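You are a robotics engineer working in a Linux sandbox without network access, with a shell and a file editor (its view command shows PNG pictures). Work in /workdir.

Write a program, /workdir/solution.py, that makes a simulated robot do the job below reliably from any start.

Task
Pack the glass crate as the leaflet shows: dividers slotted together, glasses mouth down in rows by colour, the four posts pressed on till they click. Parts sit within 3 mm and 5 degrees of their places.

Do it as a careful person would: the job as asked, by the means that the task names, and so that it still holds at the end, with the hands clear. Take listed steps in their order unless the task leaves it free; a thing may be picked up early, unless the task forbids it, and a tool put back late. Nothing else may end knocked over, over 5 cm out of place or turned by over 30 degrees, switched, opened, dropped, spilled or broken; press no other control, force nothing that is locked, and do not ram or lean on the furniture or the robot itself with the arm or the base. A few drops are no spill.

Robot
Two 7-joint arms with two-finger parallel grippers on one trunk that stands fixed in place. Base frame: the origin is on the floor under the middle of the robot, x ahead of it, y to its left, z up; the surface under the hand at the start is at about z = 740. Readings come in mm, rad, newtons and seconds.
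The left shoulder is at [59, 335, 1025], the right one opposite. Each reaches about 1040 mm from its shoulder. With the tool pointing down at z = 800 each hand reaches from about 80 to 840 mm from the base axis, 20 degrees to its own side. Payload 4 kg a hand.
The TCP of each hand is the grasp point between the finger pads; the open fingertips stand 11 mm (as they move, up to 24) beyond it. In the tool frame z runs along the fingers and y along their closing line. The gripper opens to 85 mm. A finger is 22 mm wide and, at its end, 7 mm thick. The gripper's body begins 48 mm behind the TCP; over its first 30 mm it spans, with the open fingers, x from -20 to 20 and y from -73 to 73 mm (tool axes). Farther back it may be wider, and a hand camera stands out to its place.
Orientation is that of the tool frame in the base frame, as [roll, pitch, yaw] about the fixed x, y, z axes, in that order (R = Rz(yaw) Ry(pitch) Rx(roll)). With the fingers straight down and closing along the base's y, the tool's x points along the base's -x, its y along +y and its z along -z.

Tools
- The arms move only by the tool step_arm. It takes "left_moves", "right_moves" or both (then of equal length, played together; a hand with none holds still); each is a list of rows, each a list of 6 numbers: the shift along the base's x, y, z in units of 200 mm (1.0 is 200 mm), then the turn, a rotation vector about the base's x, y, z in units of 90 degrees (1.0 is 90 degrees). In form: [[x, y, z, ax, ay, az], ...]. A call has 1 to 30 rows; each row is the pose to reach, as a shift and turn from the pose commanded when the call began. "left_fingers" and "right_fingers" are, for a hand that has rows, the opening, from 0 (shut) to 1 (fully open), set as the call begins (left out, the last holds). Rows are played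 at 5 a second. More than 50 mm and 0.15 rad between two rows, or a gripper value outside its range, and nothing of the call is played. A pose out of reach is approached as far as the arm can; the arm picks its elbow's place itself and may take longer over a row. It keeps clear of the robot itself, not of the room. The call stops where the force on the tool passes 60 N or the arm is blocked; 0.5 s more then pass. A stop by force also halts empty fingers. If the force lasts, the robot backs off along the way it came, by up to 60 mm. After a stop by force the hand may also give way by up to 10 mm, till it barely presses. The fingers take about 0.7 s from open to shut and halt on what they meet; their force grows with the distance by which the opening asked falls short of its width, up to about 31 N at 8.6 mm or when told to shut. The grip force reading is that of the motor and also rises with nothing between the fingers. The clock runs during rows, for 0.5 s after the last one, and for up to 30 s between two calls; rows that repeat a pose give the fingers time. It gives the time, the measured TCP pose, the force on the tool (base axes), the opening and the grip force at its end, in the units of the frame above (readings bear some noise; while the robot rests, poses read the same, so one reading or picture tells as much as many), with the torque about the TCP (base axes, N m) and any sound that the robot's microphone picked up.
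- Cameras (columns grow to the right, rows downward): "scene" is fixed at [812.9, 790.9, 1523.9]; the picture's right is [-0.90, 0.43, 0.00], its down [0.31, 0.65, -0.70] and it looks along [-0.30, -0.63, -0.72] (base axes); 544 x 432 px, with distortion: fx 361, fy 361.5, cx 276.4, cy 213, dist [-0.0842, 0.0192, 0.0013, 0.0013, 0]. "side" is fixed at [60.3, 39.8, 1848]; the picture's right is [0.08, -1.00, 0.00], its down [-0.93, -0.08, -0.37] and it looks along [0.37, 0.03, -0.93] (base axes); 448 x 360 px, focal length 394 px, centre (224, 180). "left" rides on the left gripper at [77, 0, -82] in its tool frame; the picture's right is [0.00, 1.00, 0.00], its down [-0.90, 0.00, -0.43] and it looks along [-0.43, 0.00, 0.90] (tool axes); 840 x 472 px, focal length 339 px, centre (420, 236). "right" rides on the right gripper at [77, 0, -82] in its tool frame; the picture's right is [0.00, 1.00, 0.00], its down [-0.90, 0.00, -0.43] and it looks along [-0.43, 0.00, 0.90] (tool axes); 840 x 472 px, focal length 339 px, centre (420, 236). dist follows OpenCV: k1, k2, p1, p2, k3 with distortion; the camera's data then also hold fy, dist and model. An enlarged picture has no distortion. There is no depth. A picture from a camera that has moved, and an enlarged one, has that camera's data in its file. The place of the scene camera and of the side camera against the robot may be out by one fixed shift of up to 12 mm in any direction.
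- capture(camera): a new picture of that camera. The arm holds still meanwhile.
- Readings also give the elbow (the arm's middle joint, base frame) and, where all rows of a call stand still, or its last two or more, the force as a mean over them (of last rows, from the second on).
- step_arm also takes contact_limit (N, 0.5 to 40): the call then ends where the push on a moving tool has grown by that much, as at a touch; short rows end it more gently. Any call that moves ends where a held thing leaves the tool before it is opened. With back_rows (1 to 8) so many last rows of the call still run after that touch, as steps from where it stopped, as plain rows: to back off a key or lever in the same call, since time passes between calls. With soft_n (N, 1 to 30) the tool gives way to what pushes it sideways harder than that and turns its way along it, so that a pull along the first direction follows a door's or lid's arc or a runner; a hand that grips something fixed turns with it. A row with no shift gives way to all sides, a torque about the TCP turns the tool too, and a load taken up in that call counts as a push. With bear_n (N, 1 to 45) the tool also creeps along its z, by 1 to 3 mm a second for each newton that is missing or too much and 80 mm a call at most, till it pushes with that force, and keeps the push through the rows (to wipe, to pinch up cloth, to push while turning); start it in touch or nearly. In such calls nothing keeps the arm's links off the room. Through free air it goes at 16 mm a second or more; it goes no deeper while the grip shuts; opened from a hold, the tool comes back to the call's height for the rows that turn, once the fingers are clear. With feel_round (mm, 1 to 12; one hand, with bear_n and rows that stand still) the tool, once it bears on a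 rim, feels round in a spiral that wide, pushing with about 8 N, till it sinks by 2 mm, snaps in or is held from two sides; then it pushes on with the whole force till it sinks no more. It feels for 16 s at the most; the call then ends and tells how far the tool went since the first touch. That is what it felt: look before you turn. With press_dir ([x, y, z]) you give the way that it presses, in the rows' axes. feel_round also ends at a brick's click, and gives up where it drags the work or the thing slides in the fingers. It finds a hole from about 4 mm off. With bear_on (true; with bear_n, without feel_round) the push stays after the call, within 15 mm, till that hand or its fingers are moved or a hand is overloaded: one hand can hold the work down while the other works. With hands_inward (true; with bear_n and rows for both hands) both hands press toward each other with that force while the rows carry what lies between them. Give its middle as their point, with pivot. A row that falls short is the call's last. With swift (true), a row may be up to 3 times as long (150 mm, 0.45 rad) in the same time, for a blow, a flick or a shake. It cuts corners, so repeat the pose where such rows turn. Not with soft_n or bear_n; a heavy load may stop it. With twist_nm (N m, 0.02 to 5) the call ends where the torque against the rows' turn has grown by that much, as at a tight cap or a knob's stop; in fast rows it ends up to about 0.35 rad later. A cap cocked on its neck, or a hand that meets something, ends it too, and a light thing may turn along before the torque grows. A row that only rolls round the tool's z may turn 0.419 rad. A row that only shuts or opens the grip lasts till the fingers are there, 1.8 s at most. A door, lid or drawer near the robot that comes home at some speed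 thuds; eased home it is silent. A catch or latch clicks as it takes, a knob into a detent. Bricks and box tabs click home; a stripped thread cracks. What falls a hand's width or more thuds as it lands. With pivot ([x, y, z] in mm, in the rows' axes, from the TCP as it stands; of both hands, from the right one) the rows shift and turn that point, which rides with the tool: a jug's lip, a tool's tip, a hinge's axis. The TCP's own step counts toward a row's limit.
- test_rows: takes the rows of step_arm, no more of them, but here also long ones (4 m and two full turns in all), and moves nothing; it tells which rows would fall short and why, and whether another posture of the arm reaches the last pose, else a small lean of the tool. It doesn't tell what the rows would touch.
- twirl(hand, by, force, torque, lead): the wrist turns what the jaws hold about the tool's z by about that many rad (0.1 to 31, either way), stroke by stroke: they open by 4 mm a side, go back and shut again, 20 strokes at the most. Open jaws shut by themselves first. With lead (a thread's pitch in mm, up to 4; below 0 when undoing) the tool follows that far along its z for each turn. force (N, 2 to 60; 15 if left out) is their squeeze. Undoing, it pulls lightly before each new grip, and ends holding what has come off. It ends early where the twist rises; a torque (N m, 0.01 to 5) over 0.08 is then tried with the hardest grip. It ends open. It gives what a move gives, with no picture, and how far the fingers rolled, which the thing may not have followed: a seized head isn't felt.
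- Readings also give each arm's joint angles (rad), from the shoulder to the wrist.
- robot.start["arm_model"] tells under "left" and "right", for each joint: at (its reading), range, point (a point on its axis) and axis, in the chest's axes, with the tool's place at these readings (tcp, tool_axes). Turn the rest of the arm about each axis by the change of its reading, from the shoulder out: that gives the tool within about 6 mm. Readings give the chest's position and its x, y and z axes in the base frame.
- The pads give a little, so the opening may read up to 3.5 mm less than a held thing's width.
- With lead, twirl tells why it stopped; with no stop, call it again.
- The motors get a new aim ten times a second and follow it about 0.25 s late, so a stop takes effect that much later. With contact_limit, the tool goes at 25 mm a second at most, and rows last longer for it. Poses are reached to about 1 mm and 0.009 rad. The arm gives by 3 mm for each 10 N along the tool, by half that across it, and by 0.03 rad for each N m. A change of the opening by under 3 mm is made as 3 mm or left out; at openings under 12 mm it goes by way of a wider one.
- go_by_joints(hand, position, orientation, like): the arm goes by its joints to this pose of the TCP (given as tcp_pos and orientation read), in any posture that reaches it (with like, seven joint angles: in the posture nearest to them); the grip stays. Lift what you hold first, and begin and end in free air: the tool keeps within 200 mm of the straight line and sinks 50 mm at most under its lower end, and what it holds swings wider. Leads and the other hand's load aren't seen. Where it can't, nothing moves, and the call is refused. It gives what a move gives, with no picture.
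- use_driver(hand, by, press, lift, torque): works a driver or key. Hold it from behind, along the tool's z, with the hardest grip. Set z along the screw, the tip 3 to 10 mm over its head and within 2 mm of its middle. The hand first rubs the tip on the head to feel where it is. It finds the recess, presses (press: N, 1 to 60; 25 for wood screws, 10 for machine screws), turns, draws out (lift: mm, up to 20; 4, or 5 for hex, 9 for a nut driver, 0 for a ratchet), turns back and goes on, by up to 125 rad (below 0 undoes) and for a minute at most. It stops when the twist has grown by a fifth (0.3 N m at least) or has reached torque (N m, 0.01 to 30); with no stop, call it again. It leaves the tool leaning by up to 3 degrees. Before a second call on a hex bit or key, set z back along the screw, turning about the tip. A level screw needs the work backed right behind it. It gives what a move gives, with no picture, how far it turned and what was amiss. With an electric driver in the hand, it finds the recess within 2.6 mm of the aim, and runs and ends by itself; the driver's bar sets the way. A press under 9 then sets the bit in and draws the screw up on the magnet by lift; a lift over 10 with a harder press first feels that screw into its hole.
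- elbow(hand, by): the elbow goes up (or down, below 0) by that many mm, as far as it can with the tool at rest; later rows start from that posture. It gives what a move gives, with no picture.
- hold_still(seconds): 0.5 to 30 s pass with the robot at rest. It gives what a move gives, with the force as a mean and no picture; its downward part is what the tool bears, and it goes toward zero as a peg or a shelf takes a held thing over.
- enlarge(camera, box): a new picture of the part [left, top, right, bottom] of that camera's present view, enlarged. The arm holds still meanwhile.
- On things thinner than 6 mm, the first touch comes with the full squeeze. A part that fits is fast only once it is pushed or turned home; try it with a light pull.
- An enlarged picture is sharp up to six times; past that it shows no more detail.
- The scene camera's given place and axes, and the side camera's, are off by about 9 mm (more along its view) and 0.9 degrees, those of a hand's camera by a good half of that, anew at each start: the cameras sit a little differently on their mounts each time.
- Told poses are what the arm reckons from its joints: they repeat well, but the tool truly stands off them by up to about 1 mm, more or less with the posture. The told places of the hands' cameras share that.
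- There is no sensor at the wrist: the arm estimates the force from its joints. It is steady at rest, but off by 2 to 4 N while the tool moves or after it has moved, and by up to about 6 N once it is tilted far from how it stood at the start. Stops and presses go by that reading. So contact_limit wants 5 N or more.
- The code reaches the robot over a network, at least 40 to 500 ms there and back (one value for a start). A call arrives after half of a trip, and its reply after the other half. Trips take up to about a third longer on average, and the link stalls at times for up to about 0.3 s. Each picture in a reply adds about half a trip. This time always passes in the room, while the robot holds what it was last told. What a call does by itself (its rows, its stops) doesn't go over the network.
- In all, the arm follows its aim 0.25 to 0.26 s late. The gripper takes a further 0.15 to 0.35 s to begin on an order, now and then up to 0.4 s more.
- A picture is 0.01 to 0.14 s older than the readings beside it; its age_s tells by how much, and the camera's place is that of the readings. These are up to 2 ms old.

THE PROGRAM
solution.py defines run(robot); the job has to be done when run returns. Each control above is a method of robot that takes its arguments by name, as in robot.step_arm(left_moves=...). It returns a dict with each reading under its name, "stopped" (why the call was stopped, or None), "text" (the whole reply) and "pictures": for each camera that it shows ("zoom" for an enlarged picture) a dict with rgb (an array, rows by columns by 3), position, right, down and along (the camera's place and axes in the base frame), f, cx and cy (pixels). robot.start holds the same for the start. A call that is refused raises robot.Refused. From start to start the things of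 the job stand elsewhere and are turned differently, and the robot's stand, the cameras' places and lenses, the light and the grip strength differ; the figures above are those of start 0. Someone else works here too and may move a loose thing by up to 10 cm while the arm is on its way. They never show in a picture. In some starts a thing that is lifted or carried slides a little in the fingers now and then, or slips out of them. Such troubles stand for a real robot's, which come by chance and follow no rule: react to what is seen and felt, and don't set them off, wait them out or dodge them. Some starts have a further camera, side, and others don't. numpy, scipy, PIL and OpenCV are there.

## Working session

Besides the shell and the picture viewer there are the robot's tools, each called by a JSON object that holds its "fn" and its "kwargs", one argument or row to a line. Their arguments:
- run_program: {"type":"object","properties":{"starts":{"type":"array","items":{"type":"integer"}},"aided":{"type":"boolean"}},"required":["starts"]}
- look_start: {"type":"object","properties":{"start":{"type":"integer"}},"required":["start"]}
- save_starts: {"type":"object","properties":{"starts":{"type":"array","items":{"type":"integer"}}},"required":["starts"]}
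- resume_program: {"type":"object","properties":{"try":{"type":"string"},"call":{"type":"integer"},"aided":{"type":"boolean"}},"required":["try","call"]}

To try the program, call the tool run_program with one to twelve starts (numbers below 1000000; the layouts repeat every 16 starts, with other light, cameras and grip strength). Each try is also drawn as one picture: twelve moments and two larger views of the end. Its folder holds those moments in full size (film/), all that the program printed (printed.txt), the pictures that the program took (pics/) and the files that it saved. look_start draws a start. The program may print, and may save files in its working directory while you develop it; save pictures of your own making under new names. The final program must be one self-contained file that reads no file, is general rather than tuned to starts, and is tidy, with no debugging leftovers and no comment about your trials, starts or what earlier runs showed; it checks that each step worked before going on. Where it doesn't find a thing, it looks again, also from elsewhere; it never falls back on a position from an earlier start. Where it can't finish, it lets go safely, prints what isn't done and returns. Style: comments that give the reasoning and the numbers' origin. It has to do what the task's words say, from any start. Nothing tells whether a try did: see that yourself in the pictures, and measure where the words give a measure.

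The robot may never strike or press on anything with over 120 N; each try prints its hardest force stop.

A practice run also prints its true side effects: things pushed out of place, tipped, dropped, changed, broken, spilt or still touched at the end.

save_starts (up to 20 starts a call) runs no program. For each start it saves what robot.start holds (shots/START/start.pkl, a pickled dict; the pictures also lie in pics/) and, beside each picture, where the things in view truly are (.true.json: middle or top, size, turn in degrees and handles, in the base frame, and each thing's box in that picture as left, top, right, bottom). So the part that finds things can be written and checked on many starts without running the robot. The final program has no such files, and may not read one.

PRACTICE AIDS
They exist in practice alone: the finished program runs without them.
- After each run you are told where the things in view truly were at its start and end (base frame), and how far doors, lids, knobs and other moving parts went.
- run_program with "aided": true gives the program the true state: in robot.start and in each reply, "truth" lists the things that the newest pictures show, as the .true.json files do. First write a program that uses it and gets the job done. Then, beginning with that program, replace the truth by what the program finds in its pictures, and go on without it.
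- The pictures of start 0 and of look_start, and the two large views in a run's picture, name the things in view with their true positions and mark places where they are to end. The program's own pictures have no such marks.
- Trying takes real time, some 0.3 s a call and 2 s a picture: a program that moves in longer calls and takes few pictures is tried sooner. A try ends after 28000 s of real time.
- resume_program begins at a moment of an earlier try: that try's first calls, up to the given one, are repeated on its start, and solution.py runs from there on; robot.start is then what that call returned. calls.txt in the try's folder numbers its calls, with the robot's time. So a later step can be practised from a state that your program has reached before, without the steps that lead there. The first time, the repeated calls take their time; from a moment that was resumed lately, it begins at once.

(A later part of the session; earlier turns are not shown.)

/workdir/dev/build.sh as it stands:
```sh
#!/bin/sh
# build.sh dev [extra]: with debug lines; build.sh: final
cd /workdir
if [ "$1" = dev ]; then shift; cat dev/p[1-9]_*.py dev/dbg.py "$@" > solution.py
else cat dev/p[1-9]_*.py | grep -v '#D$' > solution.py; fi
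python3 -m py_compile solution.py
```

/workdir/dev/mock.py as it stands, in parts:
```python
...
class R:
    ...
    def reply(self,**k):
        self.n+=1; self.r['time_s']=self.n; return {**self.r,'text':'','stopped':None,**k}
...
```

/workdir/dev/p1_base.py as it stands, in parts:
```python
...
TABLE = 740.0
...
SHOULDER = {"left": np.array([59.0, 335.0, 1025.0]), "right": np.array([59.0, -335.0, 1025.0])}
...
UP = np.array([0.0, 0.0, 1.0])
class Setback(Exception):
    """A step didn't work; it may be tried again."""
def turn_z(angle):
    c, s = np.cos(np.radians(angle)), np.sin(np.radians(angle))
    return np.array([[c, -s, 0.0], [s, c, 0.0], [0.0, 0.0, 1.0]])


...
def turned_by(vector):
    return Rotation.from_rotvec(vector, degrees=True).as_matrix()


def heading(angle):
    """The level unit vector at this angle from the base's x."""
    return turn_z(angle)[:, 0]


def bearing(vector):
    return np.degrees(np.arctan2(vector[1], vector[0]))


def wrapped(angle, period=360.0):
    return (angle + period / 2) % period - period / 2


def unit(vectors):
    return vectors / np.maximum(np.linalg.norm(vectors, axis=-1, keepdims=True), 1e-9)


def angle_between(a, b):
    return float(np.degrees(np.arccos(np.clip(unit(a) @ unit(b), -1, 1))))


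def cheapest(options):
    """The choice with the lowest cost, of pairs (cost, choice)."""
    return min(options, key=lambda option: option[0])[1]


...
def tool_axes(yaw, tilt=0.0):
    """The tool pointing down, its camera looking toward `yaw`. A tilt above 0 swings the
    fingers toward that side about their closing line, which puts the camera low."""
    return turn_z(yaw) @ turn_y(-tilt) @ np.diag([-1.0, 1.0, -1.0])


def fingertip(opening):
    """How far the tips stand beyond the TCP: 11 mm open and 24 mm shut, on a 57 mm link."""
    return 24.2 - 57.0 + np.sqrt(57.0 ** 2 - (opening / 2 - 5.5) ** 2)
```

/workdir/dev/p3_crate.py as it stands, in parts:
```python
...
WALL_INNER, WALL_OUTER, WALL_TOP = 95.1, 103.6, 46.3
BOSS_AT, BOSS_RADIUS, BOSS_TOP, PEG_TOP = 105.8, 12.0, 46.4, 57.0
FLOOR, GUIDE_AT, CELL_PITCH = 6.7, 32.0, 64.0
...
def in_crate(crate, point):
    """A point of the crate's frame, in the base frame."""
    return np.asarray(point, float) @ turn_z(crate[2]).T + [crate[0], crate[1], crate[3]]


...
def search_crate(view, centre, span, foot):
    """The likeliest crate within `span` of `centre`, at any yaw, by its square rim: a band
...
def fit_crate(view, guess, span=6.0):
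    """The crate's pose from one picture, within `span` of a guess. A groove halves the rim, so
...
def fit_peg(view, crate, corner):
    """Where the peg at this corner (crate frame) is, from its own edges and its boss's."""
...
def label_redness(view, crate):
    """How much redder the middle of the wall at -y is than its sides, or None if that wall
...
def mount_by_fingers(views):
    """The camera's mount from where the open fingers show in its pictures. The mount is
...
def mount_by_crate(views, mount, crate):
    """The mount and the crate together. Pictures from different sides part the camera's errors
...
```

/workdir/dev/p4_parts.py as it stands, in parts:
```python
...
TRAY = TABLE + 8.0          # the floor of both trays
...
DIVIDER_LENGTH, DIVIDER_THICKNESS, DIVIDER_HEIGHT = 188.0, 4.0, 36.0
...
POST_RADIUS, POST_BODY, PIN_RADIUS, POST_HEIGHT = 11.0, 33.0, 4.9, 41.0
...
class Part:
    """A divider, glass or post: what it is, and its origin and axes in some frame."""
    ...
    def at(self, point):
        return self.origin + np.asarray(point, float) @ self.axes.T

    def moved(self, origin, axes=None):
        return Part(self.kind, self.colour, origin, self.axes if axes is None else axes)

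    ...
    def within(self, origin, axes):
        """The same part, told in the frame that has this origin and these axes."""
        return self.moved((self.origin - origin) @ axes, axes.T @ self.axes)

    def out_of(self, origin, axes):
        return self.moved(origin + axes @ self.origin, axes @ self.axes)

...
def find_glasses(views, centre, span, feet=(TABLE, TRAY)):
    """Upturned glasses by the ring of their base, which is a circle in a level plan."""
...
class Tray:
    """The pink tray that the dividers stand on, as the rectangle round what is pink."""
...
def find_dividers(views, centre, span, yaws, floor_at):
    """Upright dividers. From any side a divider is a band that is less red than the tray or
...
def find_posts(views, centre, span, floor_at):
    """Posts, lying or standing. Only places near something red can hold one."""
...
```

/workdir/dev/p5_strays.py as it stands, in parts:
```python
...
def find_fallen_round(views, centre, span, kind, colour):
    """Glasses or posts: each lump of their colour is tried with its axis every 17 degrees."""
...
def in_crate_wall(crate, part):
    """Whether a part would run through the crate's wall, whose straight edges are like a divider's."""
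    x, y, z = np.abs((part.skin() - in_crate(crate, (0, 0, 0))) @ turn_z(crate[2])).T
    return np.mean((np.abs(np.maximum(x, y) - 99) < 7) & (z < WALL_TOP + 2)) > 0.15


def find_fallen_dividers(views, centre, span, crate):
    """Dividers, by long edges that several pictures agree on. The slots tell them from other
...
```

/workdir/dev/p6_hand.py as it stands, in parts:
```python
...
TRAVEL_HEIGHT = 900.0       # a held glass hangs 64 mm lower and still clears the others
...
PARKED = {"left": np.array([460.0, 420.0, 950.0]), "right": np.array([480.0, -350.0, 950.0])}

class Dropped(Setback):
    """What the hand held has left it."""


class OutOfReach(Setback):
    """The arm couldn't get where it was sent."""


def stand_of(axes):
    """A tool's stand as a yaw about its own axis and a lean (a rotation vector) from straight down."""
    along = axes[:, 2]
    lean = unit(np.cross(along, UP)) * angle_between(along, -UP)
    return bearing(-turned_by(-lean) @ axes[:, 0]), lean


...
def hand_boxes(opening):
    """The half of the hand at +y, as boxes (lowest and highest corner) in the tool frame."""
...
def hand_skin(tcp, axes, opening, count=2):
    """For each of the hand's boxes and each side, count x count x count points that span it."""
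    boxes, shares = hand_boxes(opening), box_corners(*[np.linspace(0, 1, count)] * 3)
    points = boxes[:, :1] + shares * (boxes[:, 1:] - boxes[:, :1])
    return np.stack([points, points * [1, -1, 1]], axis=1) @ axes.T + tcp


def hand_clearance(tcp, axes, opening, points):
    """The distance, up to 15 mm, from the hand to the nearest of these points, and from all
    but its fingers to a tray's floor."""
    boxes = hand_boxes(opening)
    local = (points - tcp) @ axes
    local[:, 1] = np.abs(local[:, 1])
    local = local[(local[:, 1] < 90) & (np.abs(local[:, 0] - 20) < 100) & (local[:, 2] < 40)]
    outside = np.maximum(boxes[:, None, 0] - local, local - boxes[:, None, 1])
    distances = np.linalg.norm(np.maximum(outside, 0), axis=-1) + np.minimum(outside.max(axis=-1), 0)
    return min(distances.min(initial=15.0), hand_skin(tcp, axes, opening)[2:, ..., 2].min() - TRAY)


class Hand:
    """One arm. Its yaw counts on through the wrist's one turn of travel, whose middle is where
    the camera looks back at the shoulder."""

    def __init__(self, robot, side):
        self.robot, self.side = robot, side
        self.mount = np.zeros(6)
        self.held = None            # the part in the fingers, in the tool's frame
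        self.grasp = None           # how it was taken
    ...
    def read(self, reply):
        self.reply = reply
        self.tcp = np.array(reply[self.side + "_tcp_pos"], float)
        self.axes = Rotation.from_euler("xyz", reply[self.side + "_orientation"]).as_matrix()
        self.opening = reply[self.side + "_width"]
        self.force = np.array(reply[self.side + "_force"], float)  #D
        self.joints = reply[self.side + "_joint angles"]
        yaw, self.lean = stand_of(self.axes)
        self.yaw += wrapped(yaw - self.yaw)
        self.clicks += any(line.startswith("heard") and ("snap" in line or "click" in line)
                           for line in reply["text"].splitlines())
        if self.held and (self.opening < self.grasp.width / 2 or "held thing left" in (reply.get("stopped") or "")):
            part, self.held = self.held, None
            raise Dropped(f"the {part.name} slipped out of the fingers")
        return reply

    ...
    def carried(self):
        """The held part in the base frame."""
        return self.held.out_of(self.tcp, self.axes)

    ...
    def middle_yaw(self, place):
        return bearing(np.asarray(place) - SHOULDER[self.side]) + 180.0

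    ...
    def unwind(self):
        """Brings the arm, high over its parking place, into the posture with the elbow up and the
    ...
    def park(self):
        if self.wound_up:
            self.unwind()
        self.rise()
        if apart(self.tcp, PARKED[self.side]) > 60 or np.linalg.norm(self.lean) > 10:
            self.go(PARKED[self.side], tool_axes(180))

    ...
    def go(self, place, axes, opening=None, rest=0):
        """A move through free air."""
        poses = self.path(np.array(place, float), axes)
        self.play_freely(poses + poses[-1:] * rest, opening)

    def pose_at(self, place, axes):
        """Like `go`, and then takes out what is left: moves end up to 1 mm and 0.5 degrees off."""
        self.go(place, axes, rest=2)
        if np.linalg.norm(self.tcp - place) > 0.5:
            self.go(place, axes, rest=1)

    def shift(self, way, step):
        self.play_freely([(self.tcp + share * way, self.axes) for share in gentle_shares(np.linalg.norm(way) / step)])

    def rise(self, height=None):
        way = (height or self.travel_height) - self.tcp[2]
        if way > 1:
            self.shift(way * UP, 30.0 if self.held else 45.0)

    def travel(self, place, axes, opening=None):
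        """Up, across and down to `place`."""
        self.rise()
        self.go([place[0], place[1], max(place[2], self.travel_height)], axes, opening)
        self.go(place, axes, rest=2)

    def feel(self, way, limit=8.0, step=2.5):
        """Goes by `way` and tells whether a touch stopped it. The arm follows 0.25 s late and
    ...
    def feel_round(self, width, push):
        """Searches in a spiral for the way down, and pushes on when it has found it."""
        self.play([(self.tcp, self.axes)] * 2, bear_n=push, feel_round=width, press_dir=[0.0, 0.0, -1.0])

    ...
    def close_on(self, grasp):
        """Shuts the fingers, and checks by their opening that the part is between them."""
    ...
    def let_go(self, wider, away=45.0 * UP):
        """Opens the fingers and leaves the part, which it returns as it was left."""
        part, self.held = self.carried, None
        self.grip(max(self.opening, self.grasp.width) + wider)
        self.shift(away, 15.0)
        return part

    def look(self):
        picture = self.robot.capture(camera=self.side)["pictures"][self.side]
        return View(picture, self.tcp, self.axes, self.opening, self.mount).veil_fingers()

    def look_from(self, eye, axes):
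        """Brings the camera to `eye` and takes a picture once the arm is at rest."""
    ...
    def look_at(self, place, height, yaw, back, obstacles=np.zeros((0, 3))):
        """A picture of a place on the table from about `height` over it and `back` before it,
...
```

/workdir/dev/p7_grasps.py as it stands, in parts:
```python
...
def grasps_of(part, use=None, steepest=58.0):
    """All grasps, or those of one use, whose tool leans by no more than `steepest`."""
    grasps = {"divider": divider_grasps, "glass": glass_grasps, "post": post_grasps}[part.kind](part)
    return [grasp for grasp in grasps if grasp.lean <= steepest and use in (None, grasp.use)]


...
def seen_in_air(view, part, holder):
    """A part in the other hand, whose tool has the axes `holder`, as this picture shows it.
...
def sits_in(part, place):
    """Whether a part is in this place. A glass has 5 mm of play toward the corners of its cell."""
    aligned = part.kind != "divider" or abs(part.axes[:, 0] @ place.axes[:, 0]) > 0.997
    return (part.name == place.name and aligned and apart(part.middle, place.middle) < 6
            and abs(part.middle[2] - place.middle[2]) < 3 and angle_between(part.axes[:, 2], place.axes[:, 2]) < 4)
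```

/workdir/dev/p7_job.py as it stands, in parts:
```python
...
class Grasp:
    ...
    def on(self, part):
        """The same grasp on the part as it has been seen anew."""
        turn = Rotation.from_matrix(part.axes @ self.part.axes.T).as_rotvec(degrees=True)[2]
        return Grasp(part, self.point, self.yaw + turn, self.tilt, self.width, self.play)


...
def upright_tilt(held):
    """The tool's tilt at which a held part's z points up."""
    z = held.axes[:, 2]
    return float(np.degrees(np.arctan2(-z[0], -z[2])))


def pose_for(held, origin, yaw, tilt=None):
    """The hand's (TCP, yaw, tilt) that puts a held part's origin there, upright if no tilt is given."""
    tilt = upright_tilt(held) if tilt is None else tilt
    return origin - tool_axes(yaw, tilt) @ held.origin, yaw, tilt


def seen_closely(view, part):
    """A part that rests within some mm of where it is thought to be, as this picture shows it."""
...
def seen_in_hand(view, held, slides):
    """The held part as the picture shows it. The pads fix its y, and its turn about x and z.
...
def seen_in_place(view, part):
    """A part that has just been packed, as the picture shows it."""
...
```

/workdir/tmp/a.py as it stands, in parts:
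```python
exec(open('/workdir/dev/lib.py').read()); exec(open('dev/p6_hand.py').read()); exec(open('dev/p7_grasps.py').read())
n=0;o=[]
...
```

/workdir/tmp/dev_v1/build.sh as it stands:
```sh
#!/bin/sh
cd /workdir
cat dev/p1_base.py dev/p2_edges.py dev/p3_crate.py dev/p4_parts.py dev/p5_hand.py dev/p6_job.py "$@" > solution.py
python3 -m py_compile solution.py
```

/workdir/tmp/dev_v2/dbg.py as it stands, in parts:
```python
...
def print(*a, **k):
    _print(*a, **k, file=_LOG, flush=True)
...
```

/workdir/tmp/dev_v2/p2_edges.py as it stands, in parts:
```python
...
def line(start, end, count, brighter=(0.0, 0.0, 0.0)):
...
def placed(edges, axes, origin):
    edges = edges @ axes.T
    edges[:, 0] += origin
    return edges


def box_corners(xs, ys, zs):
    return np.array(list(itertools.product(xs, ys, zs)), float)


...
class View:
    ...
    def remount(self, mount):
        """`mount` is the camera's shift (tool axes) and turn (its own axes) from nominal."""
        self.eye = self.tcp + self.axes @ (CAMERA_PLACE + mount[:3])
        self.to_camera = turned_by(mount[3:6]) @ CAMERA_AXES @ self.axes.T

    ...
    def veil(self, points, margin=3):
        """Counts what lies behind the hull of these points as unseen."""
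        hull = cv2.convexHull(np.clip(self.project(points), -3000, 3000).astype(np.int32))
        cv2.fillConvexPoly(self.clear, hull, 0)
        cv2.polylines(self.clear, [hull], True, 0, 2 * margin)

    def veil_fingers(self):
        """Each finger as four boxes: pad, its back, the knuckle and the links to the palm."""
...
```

```bash
cd /workdir && mv dev/p7_job.py tmp/p7_job_v2.py && python3 - <<'E'
import re
p='dev/p6_hand.py'; s=open(p).read()
old=s[s.index('def hand_clearance'):s.index('class Hand:')]
new='''def hand_clearance(tcp, axes, opening, points, most=15.0):
    """The distance, up to `most`, from the hand to the nearest of these points."""
    boxes = hand_boxes(opening)
    local = (points - tcp) @ axes
    local[:, 1] = np.abs(local[:, 1])
    local = local[np.all((local > boxes.min(axis=(0, 1)) - most) & (local < boxes.max(axis=(0, 1)) + most), axis=1)]
    outside = np.maximum(boxes[:, None, 0] - local, local - boxes[:, None, 1])
    distances = np.linalg.norm(np.maximum(outside, 0), axis=-1) + np.minimum(outside.max(axis=-1), 0)
    return distances.min(initial=most)


'''
s=s.replace(old,new)
open(p,'w').write(s)
E
cat > dev/p8_scene.py <<'E'
# ---------------------------------------------------------------------------
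# What is known of the table, and looking for what isn't
# ---------------------------------------------------------------------------
def leaflet():
    """Each part at its place in the crate's frame, in the leaflet's order: the white dividers
    (slots up) square to the labelled wall, the black ones across them, green glasses in the
    row farthest from the label, then orange, then blue, and a post on each corner."""
    guides, cells = (-GUIDE_AT, GUIDE_AT), (-CELL_PITCH, 0.0, CELL_PITCH)
    return ([Part("divider", "white", (x, 0, FLOOR), turn_z(90)) for x in guides]
            + [Part("divider", "black", (0, y, FLOOR), np.eye(3)) for y in guides]
            + [Part("glass", colour, (x, y, FLOOR), np.eye(3))
               for colour, y in zip(("green", "orange", "blue"), cells[::-1]) for x in cells]
            + [Part("post", "red", corner, np.eye(3)) for corner in box_corners(*[(-BOSS_AT, BOSS_AT)] * 2, [BOSS_TOP])])


# Each hand's half of the table as (middle, half width), and the camera's (place, yaw, tilt)
# for pictures that show all of it from at least two sides.
AREA = {"left": ((450.0, 350.0), 330.0), "right": ((570.0, -230.0), 380.0)}
SURVEYS = {
    "left": [((500, 130, 1080), 110, -5), ((580, 340, 1080), 180, 5), ((500, 560, 1080), 250, -5)],
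    "right": [((520, -20, 1100), 255, -5), ((740, -250, 1120), 180, -20), ((560, -280, 1100), 180, 0),
              ((520, -420, 1100), 105, -5)]}
SURE_SHARE = 0.55           # a glass that stands on its base passes for an upturned one with up to this
CRATE_SHARE = 0.62          # true fits have 0.7 and more, one that is off by the rim's groove under 0.6


def same_part(a, b):
    """Whether two finds would fill the same space."""
    if a.kind != b.kind:
        return False
    if a.kind == "divider":
        gap = np.abs((b.middle - a.middle) @ a.axes)
        return bool(np.all(gap < (DIVIDER_LENGTH / 2, 14, 20)) and abs(a.axes[:, 0] @ b.axes[:, 0]) > 0.97)
    return np.linalg.norm(a.middle - b.middle) < {"glass": 40, "post": 17}[a.kind]


class Scene:
    """The hands, the crate, and each part as it was last seen."""

    def __init__(self, robot):
        self.hands = self.left, self.right = Hand(robot, "left"), Hand(robot, "right")
        self.crate = self.tray = None
        self.places = leaflet()
        self.packed = []        # of the places
        self.loose = []         # parts still to pack
        self.vacated = []       # parts as they stood when they were taken
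        self.holders = []       # dividers as they stood in their holders
        self.searched = set()   # the kinds whose loose parts are known, as nothing has gone wrong since
        self.trouble = None     # where something last went wrong

    def other(self, hand):
        return self.left if hand is self.right else self.right

    def hand_for(self, kind):
        return self.right if kind == "glass" else self.left

    def hand_near(self, place):
        return self.left if place[1] > self.crate[1] else self.right

    def make_way(self, hand):
        """Gets the other arm out of this one's way, and this one into a good posture."""
        self.other(hand).park()
        if hand.wound_up:
            print('unwinding', hand.side, hand.joints)  #D
            hand.unwind()

    def in_place(self, place, crate=None):
        crate = self.crate if crate is None else crate
        return place.out_of(in_crate(crate, (0, 0, 0)), turn_z(crate[2]))

    def over_crate(self, point):
        return np.abs((point - in_crate(self.crate, (0, 0, 0))) @ turn_z(self.crate[2]))[:2].max() < BOSS_AT + BOSS_RADIUS

    def known_parts(self):
        return [self.in_place(place) for place in self.packed] + self.loose

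    def obstacles(self, near, but=None):
        """Points of everything known that a hand at this place could touch."""
        walls = [placed(line((-106, y, z), (106, y, z), 36), turn_z(a), 0.0)[:, 0] for a in (0, 90, 180, 270)
                 for y, z in ((WALL_INNER, WALL_TOP), (WALL_OUTER, WALL_TOP), (WALL_OUTER, 20))]
        pegs = box_corners((-BOSS_AT, BOSS_AT), (-BOSS_AT, BOSS_AT), [PEG_TOP])
        # Two clips, 12 mm high, keep a divider upright.
        clips = [d.at(box_corners((-76, -66, 66, 76), (-5, 5), (4, 12))) for d in self.holders]
        points = np.concatenate([in_crate(self.crate, np.concatenate(walls + [pegs])), self.tray.skin()] + clips
                                + [part.skin() for part in self.known_parts() if part is not but])
        return points[np.linalg.norm(points - near, axis=1) < 420]

    # ----- the crate -----
    def prepare(self):
        """Sets both hand cameras right, and finds the crate and its label."""
        views = []
        for hand in self.hands:
            view = hand.look()
            hand.unwind()
            hand.mount, share = mount_by_fingers([view, hand.look()])
            print(hand.side, 'mount', hand.mount, round(share, 2), hand.joints)  #D
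            view.remount(hand.mount)
            views.append(view.veil_fingers())
        self.crate = self.find_crate(self.right, (500.0, 20.0), 260.0, views)
        redness = {}
        for hand, sides in ((self.right, ((90, 200), (180, 70), (225, 70))), (self.left, ((270, 200), (0, 200), (135, 70)))):
            self.make_way(hand)
            views = [hand.look_at(self.crate, 230, self.crate[2] + side, back) for side, back in sides]
            hand.mount, self.crate, share = mount_by_crate(views, hand.mount, self.crate)
            print(hand.side, 'mount', hand.mount, self.crate, round(share, 2))  #D
            if share < 0.6:
                raise Setback("the crate's edges don't fit its pictures")
            for view in views:
                view.remount(hand.mount)
                self.read_label(view, redness)
        # A label measures 35 and more, a bare wall 1.
        for turn in sorted((0, 90, 180, 270), key=lambda turn: turn in redness):
            if max(redness.values(), default=0) < 12:
                hand = self.left if turn == 180 else self.right
                self.make_way(hand)
                self.read_label(hand.look_at(self.crate, 190, self.crate[2] + turn + 90, 190), redness)
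        print('labels', redness)  #D
        if max(redness.values(), default=0) < 12:
            raise Setback("the crate's label wasn't found")
        self.crate[2] += max(redness, key=redness.get)

    def read_label(self, view, redness):
        for turn in (0, 90, 180, 270):
            seen = label_redness(view, self.crate + [0, 0, turn, 0])
            if seen is not None:
                redness[turn] = max(seen, redness.get(turn, 0))

    def views_round(self, hand, place, height=270.0):
        """Pictures of a place from three sides, each taken when it is asked for."""
        self.make_way(hand)
        obstacles = self.tray.skin() if self.tray else np.zeros((0, 3))
        for side in (0, -70, 70):
            yield hand.look_at(place, height, hand.middle_yaw(np.r_[place[:2], TABLE]) + side, 110, obstacles)

    def find_crate(self, hand, centre, span, views=()):
        """Searches these pictures, and then new ones."""
        for view in itertools.chain(views, self.views_round(hand, centre, 330.0)):
            crate, share = fit_crate(view, search_crate(view, centre, span, TABLE))
            print('find_crate', crate, round(share, 2))  #D
            if share > CRATE_SHARE + 0.03:
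                return crate
        raise Setback("the crate wasn't found")

    def crate_in(self, hand, view):
        """The crate as this picture shows it, with the picture's own errors."""
        crate, share = fit_crate(view, self.crate)
        print('   crate', crate - self.crate, round(share, 2))  #D
        if share < CRATE_SHARE:
            self.crate_lost(hand)
        self.crate = np.r_[crate[:3], self.crate[3]]
        return crate

    def crate_lost(self, hand):
        """Finds the crate anew and ends the step. Taking it to have turned by less than 45
        degrees keeps its label's side."""
        crate = self.find_crate(hand, self.crate[:2], 140.0)
        self.crate = np.r_[crate[:2], self.crate[2] + wrapped(crate[2] - self.crate[2], 90), self.crate[3]]
        raise Setback("the crate wasn't seen where it had been")

    # ----- the parts -----
    def survey(self, hand, kind):
        """Pictures of this hand's half of the table. They also tell where the parts are that a
        search for another kind has to keep clear of."""
        self.make_way(hand)
        views = [hand.look_from(np.array(eye, float), tool_axes(yaw, tilt)) for eye, yaw, tilt in SURVEYS[hand.side]]
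        for view in views:
            view.veil(in_crate(self.crate, box_corners((-116, 116), (-116, 116), (0, 50))))
            for place in self.packed:
                view.veil(self.in_place(place).skin())
        if hand is self.left:
            self.tray = Tray(views, *AREA["left"])
        resident = "post" if hand is self.left else "glass"
        if resident != kind and resident not in self.searched:
            self.loose = [part for part in self.loose if part.kind != resident] + self.resting(resident, views, *AREA[hand.side])
        return views

    def outlooks(self, kind):
        """Ever more sets of pictures to search, each with the middle and half width of what it shows."""
        hand = self.hand_for(kind)
        if self.trouble is not None and self.tray:
            yield list(self.views_round(self.hand_near(self.trouble), self.trouble)), self.trouble[:2], 170.0
        yield self.survey(hand, kind), *AREA[hand.side]
        yield list(self.views_round(hand, self.crate)), self.crate[:2], 220.0
        yield self.survey(self.other(hand), kind), *AREA[self.other(hand).side]

    def resting(self, kind, views, centre, span):
        """Parts that rest as they are laid out, best first."""
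        if kind == "glass":
            found = find_glasses(views, centre, span)
        elif kind == "post":
            found = find_posts(views, centre, span, self.tray.floor_at)
        else:
            found = find_dividers(views, self.tray.origin, 190, bearing(self.tray.axes[:, 1]) + np.arange(-4.0, 4.1), self.tray.floor_at)
            self.holders = max(self.holders, found, key=len)
        return sorted(found, key=lambda part: -part.share)

    def fallen(self, kind, views, centre, span):
        """Parts of the missing colours, however they lie, best first."""
        if kind == "divider":
            found = find_fallen_dividers(views, centre, span, self.crate)
        else:
            found = []
            for colour in self.missing(kind):
                # Neighbours of one colour would run together into one lump.
                unveiled = [view.clear.copy() for view in views]
                for view, part in itertools.product(views, self.known_parts()):
                    if part.colour == colour:
                        view.veil(part.skin())
                found += find_fallen_round(views, centre, span, kind, colour)
                for view, clear in zip(views, unveiled):
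                    view.clear = clear
        return sorted(found, key=lambda part: -part.share)

    def missing(self, kind):
        """The colours of which fewer parts are known than the leaflet shows."""
        known = self.known_parts() + [hand.held for hand in self.hands if hand.held]
        return sorted({place.colour for place in self.places if place.kind == kind and
                       sum(p.name == place.name for p in known) < sum(p.name == place.name for p in self.places)})

    def note(self, parts):
        """Takes in those of these finds that are new. One that fell into a place of its own is packed."""
        for part in parts:
            if (part.colour in self.missing(part.kind) and not any(same_part(known, part) for known in self.known_parts())
                    and not in_crate_wall(self.crate, part)):
                print('   found', part.name, part.middle.round(), 'lean %.0f' % part.lean, 'x' if part.kind == 'divider' else 'z', part.axes[:, 0 if part.kind == 'divider' else 2], round(part.share, 2))  #D
                filled = [place for place in self.places if part.kind != "post" and sits_in(part, self.in_place(place))]
                self.packed += filled
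                self.loose += [] if filled else [part]

    def search(self, kind):
        """Finds the loose parts of a kind, and looks farther afield as long as one is missing."""
        self.loose = [part for part in self.loose if part.kind != kind]
        doubtful = []
        for number, (views, centre, span) in enumerate(self.outlooks(kind), self.trouble is None):
            found = self.resting(kind, views, centre, span)
            print('search', kind, number, len(found))  #D
            self.note([part for part in found if part.share > SURE_SHARE])
            if self.missing(kind):
                print('  fallen', self.missing(kind))  #D
                self.note(self.fallen(kind, views, centre, span))
            doubtful = found + doubtful
            if number > 0:          # what the first pictures show poorly, the survey may show well
                self.note(doubtful)
                if not self.missing(kind):
                    break
        self.searched.add(kind)
        self.trouble = None


E
cat > dev/p9_job.py <<'E'
# ---------------------------------------------------------------------------
# The job
# ---------------------------------------------------------------------------
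# Over its place a part is first held high enough to clear all that is in the crate, then just
# over what it has to enter.
LOOK_HEIGHT = {"divider": 74.0, "glass": 72.0, "post": 32.0}
ENTRY_HEIGHT = {"divider": 45.0, "glass": 45.0, "post": 16.0}
OPEN_TO_LEAVE = {"divider": 12.0, "glass": 7.0, "post": 8.0}        # more than the part's width
LEAST_SHARE = {"divider": 0.6, "glass": 0.45, "post": 0.5}          # of its edges, for a part to count as seen
DETOUR = {PACK: 0.0, SHIFT: 2.4, PASS: 3.0}
MEETING_HEIGHT = 960.0      # a level hand's camera hangs 103 mm lower, and clears the packed crate
TRIES = 6


class Job(Scene):
    def __init__(self, robot):
        super().__init__(robot)
        self.failed = []        # poses (TCP, axes) that didn't work

    # ----- choosing how -----
    def pose_cost(self, hand, tcp, axes, openings, obstacles):
        """0 for a pose that is easy and has room all round; from about 3 on it is likely to fail."""
        strain = max(hand.strain(tcp, axes), hand.strain(np.r_[tcp[:2], TRAVEL_HEIGHT], axes))
        if strain > 2:
            return 99.0
        over_floor = hand_skin(tcp, axes, max(openings))[2:, ..., 2].min() - TRAY       # all but the fingers
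        room = min(over_floor, *(hand_clearance(tcp, axes, opening, obstacles) for opening in openings))
        failures = sum(1 + 2 * (np.trace(axes.T @ other_axes) > 2.8)                    # within 25 degrees
                       for other, other_axes in self.failed if np.linalg.norm(tcp - other) < 30)
        return 6 * strain ** 2 + max(0.0, 8 - room) ** 2 / 25 + 6 * max(0.0, 0.5 - room) + failures

    def grasp_cost(self, hand, grasp, obstacles):
        return (self.pose_cost(hand, grasp.tcp, grasp.axes, (grasp.width, grasp.width + grasp.play), obstacles)
                + grasp.lean / 60 + 2 / grasp.play + DETOUR[grasp.use] + grasp.width / 60 * (grasp.use == SHIFT))

    def packing_options(self, hand, grasp, held, place):
        """Pairs of cost and yaw for putting a part that is held like this into its place."""
        target = self.in_place(place)
        obstacles = self.obstacles(target.origin, but=grasp.part)
        deepest = target.origin - 3 * UP * (place.kind == "post")          # the pads give under the press
        yaws = bearing(target.axes[:, 0]) + np.arange(0, 360, 180 if place.kind == "divider" else 15)
        return [(self.pose_cost(hand, *pose_for(held, deepest, yaw), [grasp.width + OPEN_TO_LEAVE[place.kind]], obstacles), yaw)
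                for yaw in yaws]

    def grasp_options(self, hand, parts, place, use=None):
        """Pairs of cost and (hand, grasp) for getting one of these parts into the place."""
        options, packing = [], {}
        for part in parts:
            obstacles = self.obstacles(part.middle, but=part)
            # What lies in the crate is in the way of all else; a doubtful find may be false.
            urgency = 8.0 * self.over_crate(part.middle) - 4 * max(0.0, SURE_SHARE - part.share)
            for grasp in grasps_of(part, use):
                cost = self.grasp_cost(hand, grasp, obstacles) - urgency
                if grasp.use == PACK:
                    hold = tuple(np.round(grasp.held.origin))
                    if hold not in packing:
                        packing[hold] = min(self.packing_options(hand, grasp, grasp.held, place))[0]
                    cost += packing[hold]
                options.append((cost, (hand, grasp)))
        return options

    def choose(self, place):
        """The hand and the grasp by which a part gets to this place most easily."""
        parts = [part for part in self.loose if part.name == place.name]
        hand = self.hand_for(place.kind)
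        options = self.grasp_options(hand, parts, place)
        if any(self.hand_near(part.middle) is not hand for part in parts):
            options += [(cost + 1, choice) for cost, choice in self.grasp_options(self.other(hand), parts, place)]
        if not options:
            raise Setback(f"no {place.name} was found that can be taken")
        hand, grasp = cheapest(options)
        print('chose', grasp.part.name, grasp.part.middle.round(), hand.side, grasp.use, 'yaw %.0f lean %.0f w %.0f+%.0f cost %.2f' % (stand_of(grasp.axes)[0], grasp.lean, grasp.width, grasp.play, min(o[0] for o in options)), np.round(grasp.point), 't', hand.reply['time_s'])  #D
        return hand, grasp

    # ----- taking and putting down -----
    def take(self, hand, grasp):
        """Looks at the part again from just above, since it may have been moved, and takes it."""
        part, closing = grasp.part, grasp.axes[:, 1]
        up = unit(UP - closing[2] * closing)            # along the pads
        self.make_way(hand)
        self.failed.append((grasp.tcp, grasp.axes))     # until it has worked
        self.trouble = part.middle
        hand.travel(grasp.tcp + 50 * up, grasp.axes, grasp.width + grasp.play)
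        seen = seen_closely(hand.look(), part)
        print('   refind', seen.origin - part.origin, round(seen.share, 2))  #D
        if seen.share < LEAST_SHARE[part.kind]:
            raise Setback(f"the {part.name} isn't where it was")
        grasp = grasp.on(seen)
        hand.pose_at(grasp.tcp + 50 * up, grasp.axes)
        met = hand.feel(grasp.tcp + 10 * up * grasp.to_floor - hand.tcp, step=5.0)
        if grasp.to_floor and not met and hand.feel(grasp.tcp - hand.tcp, 6.0, 1.5):
            # The tips are aimed 3 mm under the part; they reach farther as they close.
            met = (hand.tcp - grasp.tcp) @ up > 5.5
            print('   floor', hand.tcp - grasp.tcp, hand.force)  #D
            hand.shift(1.2 * up, 2.0)
        if met:
            raise Setback(f"the fingers met something on their way to the {part.name}")
        hand.close_on(grasp)
        self.failed.pop()
        self.trouble = None
        self.loose.remove(part)
        self.vacated.append(seen)
        hand.shift(20 * up, 10.0)
        hand.rise()

    def rests_for(self, part):
        """Poses in which a part could be put down: where one of its kind stood, or for a post
        along the middle of the tray that the dividers have left, or where a glass stood."""
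        if part.kind != "post":
            return [spot.moved(spot.origin, spot.axes @ turn_z(turn)) for spot in self.vacated if spot.kind == part.kind
                    for turn in range(0, 360, 180 if part.kind == "divider" else 90)]
        spots = [self.tray.origin + x * self.tray.axes[:, 0] for x in (-60, -20, 20, 60)]
        spots += [spot.origin for spot in self.vacated if spot.kind == "glass" and spot.lean < 1]
        foot = np.r_[part.middle[:2], part.skin()[:, 2].min()]
        return [part.within(foot, np.eye(3)).out_of(spot, turn_z(turn)) for spot in spots for turn in range(0, 360, 30)]

    def set_aside(self, hand):
        """Puts the held part down on a free spot, so that it is easy to take from there, and
        returns it. Where the hand reaches no such spot it keeps the part."""
        options, obstacles = [], self.obstacles(hand.tcp)
        for rest in self.rests_for(hand.grasp.part):
            grasp, obstacles = hand.grasp.on(rest), self.obstacles(rest.middle)
            room = np.linalg.norm(obstacles - rest.middle, axis=1).min(initial=45.0)
            cost = self.pose_cost(hand, grasp.tcp, grasp.axes, [grasp.width + 10], obstacles) + (45 - room) / 4
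            if cost < 12 and grasp.lean < 60 and not self.over_crate(rest.middle):
                options.append((cost + min([9.0] + [self.grasp_cost(hand, g, obstacles) for g in grasps_of(rest, PACK)[:3]]), grasp))
        if not options:
            return None
        grasp = cheapest(options)
        self.make_way(hand)
        hand.travel(grasp.tcp + 50 * UP, grasp.axes)
        hand.pose_at(grasp.tcp + 50 * UP, grasp.axes)
        if not hand.feel(-38 * UP, step=5.0):
            hand.feel(-14 * UP, 6.0, 1.5)
        print('   laid', grasp.part.middle, hand.tcp - grasp.tcp, hand.force)  #D
        part = hand.let_go(10)
        part.share = 1.0
        self.loose.append(part)
        return part

    def look_in_hand(self, hand):
        """A picture that tells how the part lies in the fingers, and in which it is then veiled.
        A part slides the way that is down, now or when it was lifted."""
        view = hand.look()
        downs = [-hand.axes[2], -hand.grasp.axes[2]]
        held = seen_in_hand(view, hand.held, downs[:1 + (angle_between(*downs) > 20)])
        print('   held', held.middle - hand.held.middle, 'tilt %.1f' % (upright_tilt(held) - upright_tilt(hand.held)), round(held.share, 2), 'w', hand.opening)  #D
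        if held.share > 0.4:
            hand.held = held
        view.veil(hand.carried.skin())
        return view

    # ----- from hand to hand, for a part that doesn't stand as it is to be packed -----
    def meeting(self, giver, taker):
        """The giver's pose (TCP, axes) and the taker's grasp that suit both arms best. Each arm
        stays on its own side, and they meet beside the crate where they can."""
        held, across = giver.held, unit(SHOULDER[taker.side] - SHOULDER[giver.side])
        skin = hand_skin(np.zeros(3), np.eye(3), giver.grasp.width + giver.grasp.play, 4).reshape(-1, 3)
        widest = max(grasp.play for grasp in grasps_of(held, PACK, 180))
        takes = [((30 - hand_clearance(g.tcp, g.axes, g.width + g.play, skin, 30.0)) ** 2 / 150, g)
                 for g in grasps_of(held, PACK, 180) if g.play == widest]
        gives = []
        for aside in (-220, 0, 220):
            spot = np.array([430.0, self.crate[1] + aside, MEETING_HEIGHT])
            obstacles = self.obstacles(spot)
            obstacles = obstacles[obstacles[:, 2] > MEETING_HEIGHT - 130]
            for lean, swing, yaw in itertools.product((10, 30, 45, 60, 75, 88), (0, -30, 30, -60, 60), range(0, 360, 30)):
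                axes = turned_by(lean * heading(bearing(across) + swing - 90)) @ tool_axes(yaw)
                tcp = spot - axes @ held.middle
                cost = max(self.pose_cost(giver, place, axes, [giver.grasp.width], obstacles) for place in (tcp, tcp - 80 * across))
                gives.append((cost + 0.8 * (aside == 0) + lean / 200, tcp, axes, obstacles))
        best = (12.0, None)
        for (cost, tcp, axes, obstacles), (crowding, grasp) in itertools.product(sorted(gives, key=lambda give: give[0]), takes):
            along = axes @ grasp.axes[:, 2]
            if cost + crowding < best[0] and along[2] < -0.02 and along @ across < 0.1:
                grasp = grasp.on(held.out_of(tcp, axes))
                total = cost + crowding + grasp.lean / 200 + max(
                    self.pose_cost(taker, grasp.tcp - back * along, grasp.axes, [grasp.width], obstacles) for back in (0, 130))
                best = min(best, (total, (tcp, axes, grasp)), key=lambda option: option[0])
        if best[1] is None:
            raise Setback(f"the hands can't pass the {held.name} as it is held")
        print('   meeting %.2f' % best[0], best[1][0], best[1][1][:, 2], best[1][2].tcp, best[1][2].axes[:, 2])  #D
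        return best[1]

    def hand_over(self, giver):
        """Passes the held part to the other hand, which it returns."""
        taker = self.other(giver)
        self.look_in_hand(giver)
        tcp, axes, grasp = self.meeting(giver, taker)
        along, own_side = grasp.axes[:, 2], 80 * unit(SHOULDER[giver.side] * [0, 1, 0])
        self.make_way(giver)
        self.failed += [(tcp, axes), (grasp.tcp, grasp.axes)]
        giver.rise(MEETING_HEIGHT - 20)
        giver.go(PARKED[giver.side], giver.axes)
        taker.rise(grasp.tcp[2] - 130 * along[2])
        taker.go(grasp.tcp - 130 * along, grasp.axes, grasp.width + grasp.play)
        try:
            giver.go(tcp + own_side, axes)
            giver.pose_at(tcp, axes)
            self.look_in_hand(giver)
            grasp = grasp.on(giver.carried)
            taker.go(grasp.tcp - 50 * along, grasp.axes, rest=2)
            seen = seen_in_air(taker.look(), giver.carried, giver.axes)
            print('   in air', (seen.middle - giver.carried.middle) @ grasp.axes, angle_between(seen.axes[:, 2], giver.carried.axes[:, 2]), round(seen.share, 2))  #D
            grasp = grasp.on(seen) if seen.share > 0.4 else grasp
            taker.pose_at(grasp.tcp - 50 * grasp.axes[:, 2], grasp.axes)
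            if taker.feel(grasp.tcp - taker.tcp, step=4.0):
                raise Setback(f"the {taker.side} hand met something on its way to the {grasp.part.name}")
            taker.close_on(grasp)
            giver.let_go(giver.grasp.play, -60 * giver.axes[:, 2])
            del self.failed[-2:]
        finally:
            taker.shift(-120 * taker.axes[:, 2], 20.0)
            giver.shift(own_side, 20.0)
        giver.park()
        return taker

    # ----- packing -----
    def fetch(self, place):
        """Returns the hand that then holds a part for this place, the way it can be packed."""
        hand, grasp = self.choose(place)
        self.take(hand, grasp)
        if grasp.use == PASS:
            return self.hand_over(hand)
        if grasp.use == SHIFT:
            laid = self.set_aside(hand)
            if not laid:
                raise Setback(f"there is no room to lay the {place.name}")
            self.take(*cheapest(self.grasp_options(hand, [laid], place, PACK) or self.grasp_options(hand, [laid], place)))
        return hand

    def aim(self, hand, place, yaw):
        """Carries the held part over its place. From a picture of both it works out the hand's
        pose with the part in its place."""
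        kind = place.kind
        tcp, axes = pose_for(hand.held, self.in_place(place).origin, yaw)
        # A divider is drawn back so that the far wall shows, a post so that its peg does.
        aside = {"divider": -35.0, "glass": 0.0, "post": 14.0 if upright_tilt(hand.held) > -25 else -22.0}[kind]
        hand.travel(tcp + LOOK_HEIGHT[kind] * UP + aside * heading(yaw), axes)
        view = self.look_in_hand(hand)
        if kind == "post":
            peg, share = fit_peg(view, self.crate, place.origin)
            print('   peg', peg - self.in_place(place).origin, round(share, 2))  #D
            if share < 0.6:
                self.crate_lost(hand)
            target = place.moved(peg)
        else:
            target = self.in_place(place, self.crate_in(hand, view))
        if kind == "divider":
            yaw += wrapped(bearing(target.axes[:, 0]) - bearing(axes @ hand.held.axes[:, 0]), 180)
        return pose_for(hand.held, np.r_[target.origin[:2], self.in_place(place).origin[2]], yaw)

    def press_on(self, hand, seat):
        """Presses a held post down till it clicks, which takes about 15 N; from 28 N on it slides
        in the fingers. The peg's top is 10 mm over its seat."""
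        clicks = hand.clicks
        hand.feel((seat - hand.tcp[2] - 8) * UP, step=1.5)
        print('   touched', hand.tcp[2] - seat, hand.force)  #D
        for push in (20, 27):
            if hand.clicks == clicks:
                hand.feel(-14 * UP, push, 1.0)
                print('   pressed', hand.tcp[2] - seat, hand.force)  #D
            if hand.clicks == clicks and hand.tcp[2] - seat > 5:
                hand.feel_round(4, 20)
                print('   felt round', hand.tcp[2] - seat, hand.force)  #D

    def press_from_above(self, hand, post):
        """Presses a post that is on its peg with the shut fingertips, harder than a grip can:
        push fits go home with 30 N at most."""
        tcp = post.at(POST_HEIGHT * UP) + (fingertip(0) + 20) * UP
        hand.travel(tcp, tool_axes(hand.middle_yaw(tcp)), 0.0)
        hand.pose_at(tcp, hand.axes)
        hand.feel(-26 * UP, step=1.5)
        hand.feel(-18 * UP, 35.0, 1.0)
        print('   pressed top', hand.tcp - tcp, hand.force)  #D
        hand.shift(30 * UP, 10.0)

    def lower_in(self, hand, place, yaw):
        """One attempt to bring the held part into its place, where it is then let go. Caught on a
        wall or a divider it stops 18 mm or more too high; a little less is a slide in the fingers."""
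        kind, clicks = place.kind, hand.clicks
        tcp, axes = self.aim(hand, place, yaw)
        hand.pose_at(tcp + LOOK_HEIGHT[kind] * UP, axes)
        if hand.feel((ENTRY_HEIGHT[kind] - LOOK_HEIGHT[kind]) * UP, step=5.0):
            return False
        hand.pose_at(tcp + ENTRY_HEIGHT[kind] * UP, axes)
        print('   aimed', hand.tcp - tcp)  #D
        if kind == "post":
            self.press_on(hand, tcp[2])
        else:
            hand.feel((tcp[2] - hand.tcp[2] - 2) * UP)
        print('   lowered', hand.tcp - tcp, hand.force)  #D
        # A post that has come down its peg sticks there; pulling it off would lift the crate.
        if hand.clicks == clicks and hand.tcp[2] - tcp[2] > (4 if kind == "post" else 12):
            return False
        part = hand.let_go(OPEN_TO_LEAVE[kind])
        if kind == "post" and hand.clicks == clicks:
            self.press_from_above(hand, part.moved(np.r_[part.origin[:2], self.in_place(place).origin[2]], np.eye(3)))
        return True

    def insert(self, hand, place):
        for _ in range(3):
            self.make_way(hand)
            options = self.packing_options(hand, hand.grasp, hand.held, place)
            yaw = cheapest(options)
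            print('   place yaw %.0f cost %.2f' % (yaw, min(options)[0]))  #D
            try:
                if self.lower_in(hand, place, yaw):
                    return
                print(f"The {place.name} didn't go in.")
            except OutOfReach as setback:
                print(f"Setback: {setback}.")
                self.failed.append(pose_for(hand.held or hand.grasp.held, self.in_place(place).origin, yaw))
                if not hand.held:
                    raise
            hand.shift(45 * UP, 10.0)
        raise Setback(f"the {place.name} wouldn't go in")

    def check(self, hand, place):
        """Looks whether the part sits in its place. A divider's height shows only from the side."""
        hand.rise()
        if place.kind == "divider":
            middle = in_crate(self.crate, -2.5 * place.origin * [1, 1, 0])
            hand.go(np.r_[middle[:2], TRAVEL_HEIGHT + 20], tool_axes(hand.yaw), rest=2)
        view = hand.look()
        target = self.in_place(place, None if place.kind == "post" else self.crate_in(hand, view))
        seen = seen_in_place([view], target)
        print('   check', (seen.middle - target.middle) @ target.axes, '%.1f deg' % angle_between(seen.axes[:, 2], UP), round(seen.share, 2))  #D
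        if seen.share < 0.35 or not sits_in(seen, target):
            raise Setback(f"the {place.name} isn't seen in its place")

    def pack(self, place):
        hand = next((hand for hand in self.hands if hand.held and hand.grasp.use == PACK), None)
        if not hand and (place.kind not in self.searched or all(part.name != place.name for part in self.loose)):
            self.search(place.kind)
        if place not in self.packed:
            hand = hand or self.fetch(place)
            self.insert(hand, place)
            self.trouble = self.in_place(place).middle
            self.check(hand, place)
            self.trouble = None
            self.packed.append(place)

    def inspect(self, tolerance):
        """Looks the packed glasses over from two sides, as they have play in their cells and later
        work may have shifted them. One that is off by more than `tolerance` is to be packed anew."""
        hand, sights = self.right, {place: [] for place in self.packed if place.kind == "glass"}
        self.make_way(hand)
        for side in (-60, 60):
            view = hand.look_at(self.crate, 250, hand.middle_yaw(in_crate(self.crate, UP)) + side, 70)
            crate = self.crate_in(hand, view)
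            for place, seen in sights.items():
                seen.append(seen_in_place([view], self.in_place(place, crate)))
                seen[-1].origin -= self.in_place(place, crate).origin
        for place, seen in sights.items():
            off = np.average([s.origin for s in seen], axis=0, weights=[s.share ** 2 + 1e-3 for s in seen])
            print('inspect', place.name, off @ turn_z(self.crate[2]), [(s.origin[:2].round(1).tolist(), round(s.share, 2)) for s in seen])  #D
            if np.hypot(*off[:2]) > tolerance:
                self.packed.remove(place)
                self.loose.append(self.in_place(place).moved(self.in_place(place).origin + off))
                self.loose[-1].share = 1.0

    def recover(self):
        """After a setback both hands go up, and what they hold is put down to be taken anew."""
        for hand in self.hands:
            if hand.tcp[2] < hand.travel_height - 40:
                hand.shift(30 * UP, 10.0)
            hand.rise()
        for hand in self.hands:
            if hand.held:
                self.set_aside(hand)

    def persist(self, step, *arguments):
        for tries in range(TRIES):
            try:
                if tries:
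                    self.recover()
                return step(*arguments)
            except Setback as setback:
                print(f"Setback: {setback}.")
                self.searched.clear()
                if isinstance(setback, Dropped):
                    self.trouble = setback.place
        raise Setback(f"a step failed {TRIES} times over")

    def do(self):
        """Packs up to the last glass and then up to the last post, each time till all sits well.
        Of the 3 mm allowed, the pictures' own error takes some."""
        self.persist(self.prepare)
        for kinds, tolerances in ((("divider", "glass"), (2.2, 2.6, None)), (("glass", "post"), (2.6, 2.8, None))):
            for tolerance in tolerances:
                waiting = [place for place in self.places if place.kind in kinds and place not in self.packed]
                for place in waiting:
                    if place not in self.packed:
                        self.persist(self.pack, place)
                if waiting and tolerance:
                    self.persist(self.inspect, tolerance)

    def leave(self):
        """Takes the hands clear. What one still holds is set aside, or else lowered till it rests."""
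        for hand in self.hands:
            with contextlib.suppress(Setback):
                hand.rise()
                if hand.held:
                    self.set_aside(hand)
            with contextlib.suppress(Setback):
                if hand.held:
                    hand.feel((TABLE - hand.tcp[2]) * UP, 6.0)
                    hand.let_go(10)
                hand.park()


def run(robot):
    job = Job(robot)
    try:
        job.do()
    except Setback as setback:
        print(f"Giving up: {setback}.")
    job.leave()
    undone = [place.name for place in job.places if place not in job.packed]
    print("Not packed: " + ", ".join(undone) if undone else "The crate is packed.")
E
python3 - <<'E'
p='/workdir/dev/p6_hand.py'; s=open(p).read()
s=s.replace('''class Dropped(Setback):
    """What the hand held has left it."""
''','''class Dropped(Setback):
    """What the hand held has left it, at `place`."""

    def __init__(self, part, place):
        super().__init__(f"the {part.name} slipped out of the fingers")
        self.place = place
''')
s=s.replace('''raise Dropped(f"the {part.name} slipped out of the fingers")''','''raise Dropped(part, self.tcp)''')
open(p,'w').write(s)
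E
sh dev/build.sh dev && python3 --version
```

```text
Python 3.13.15
```

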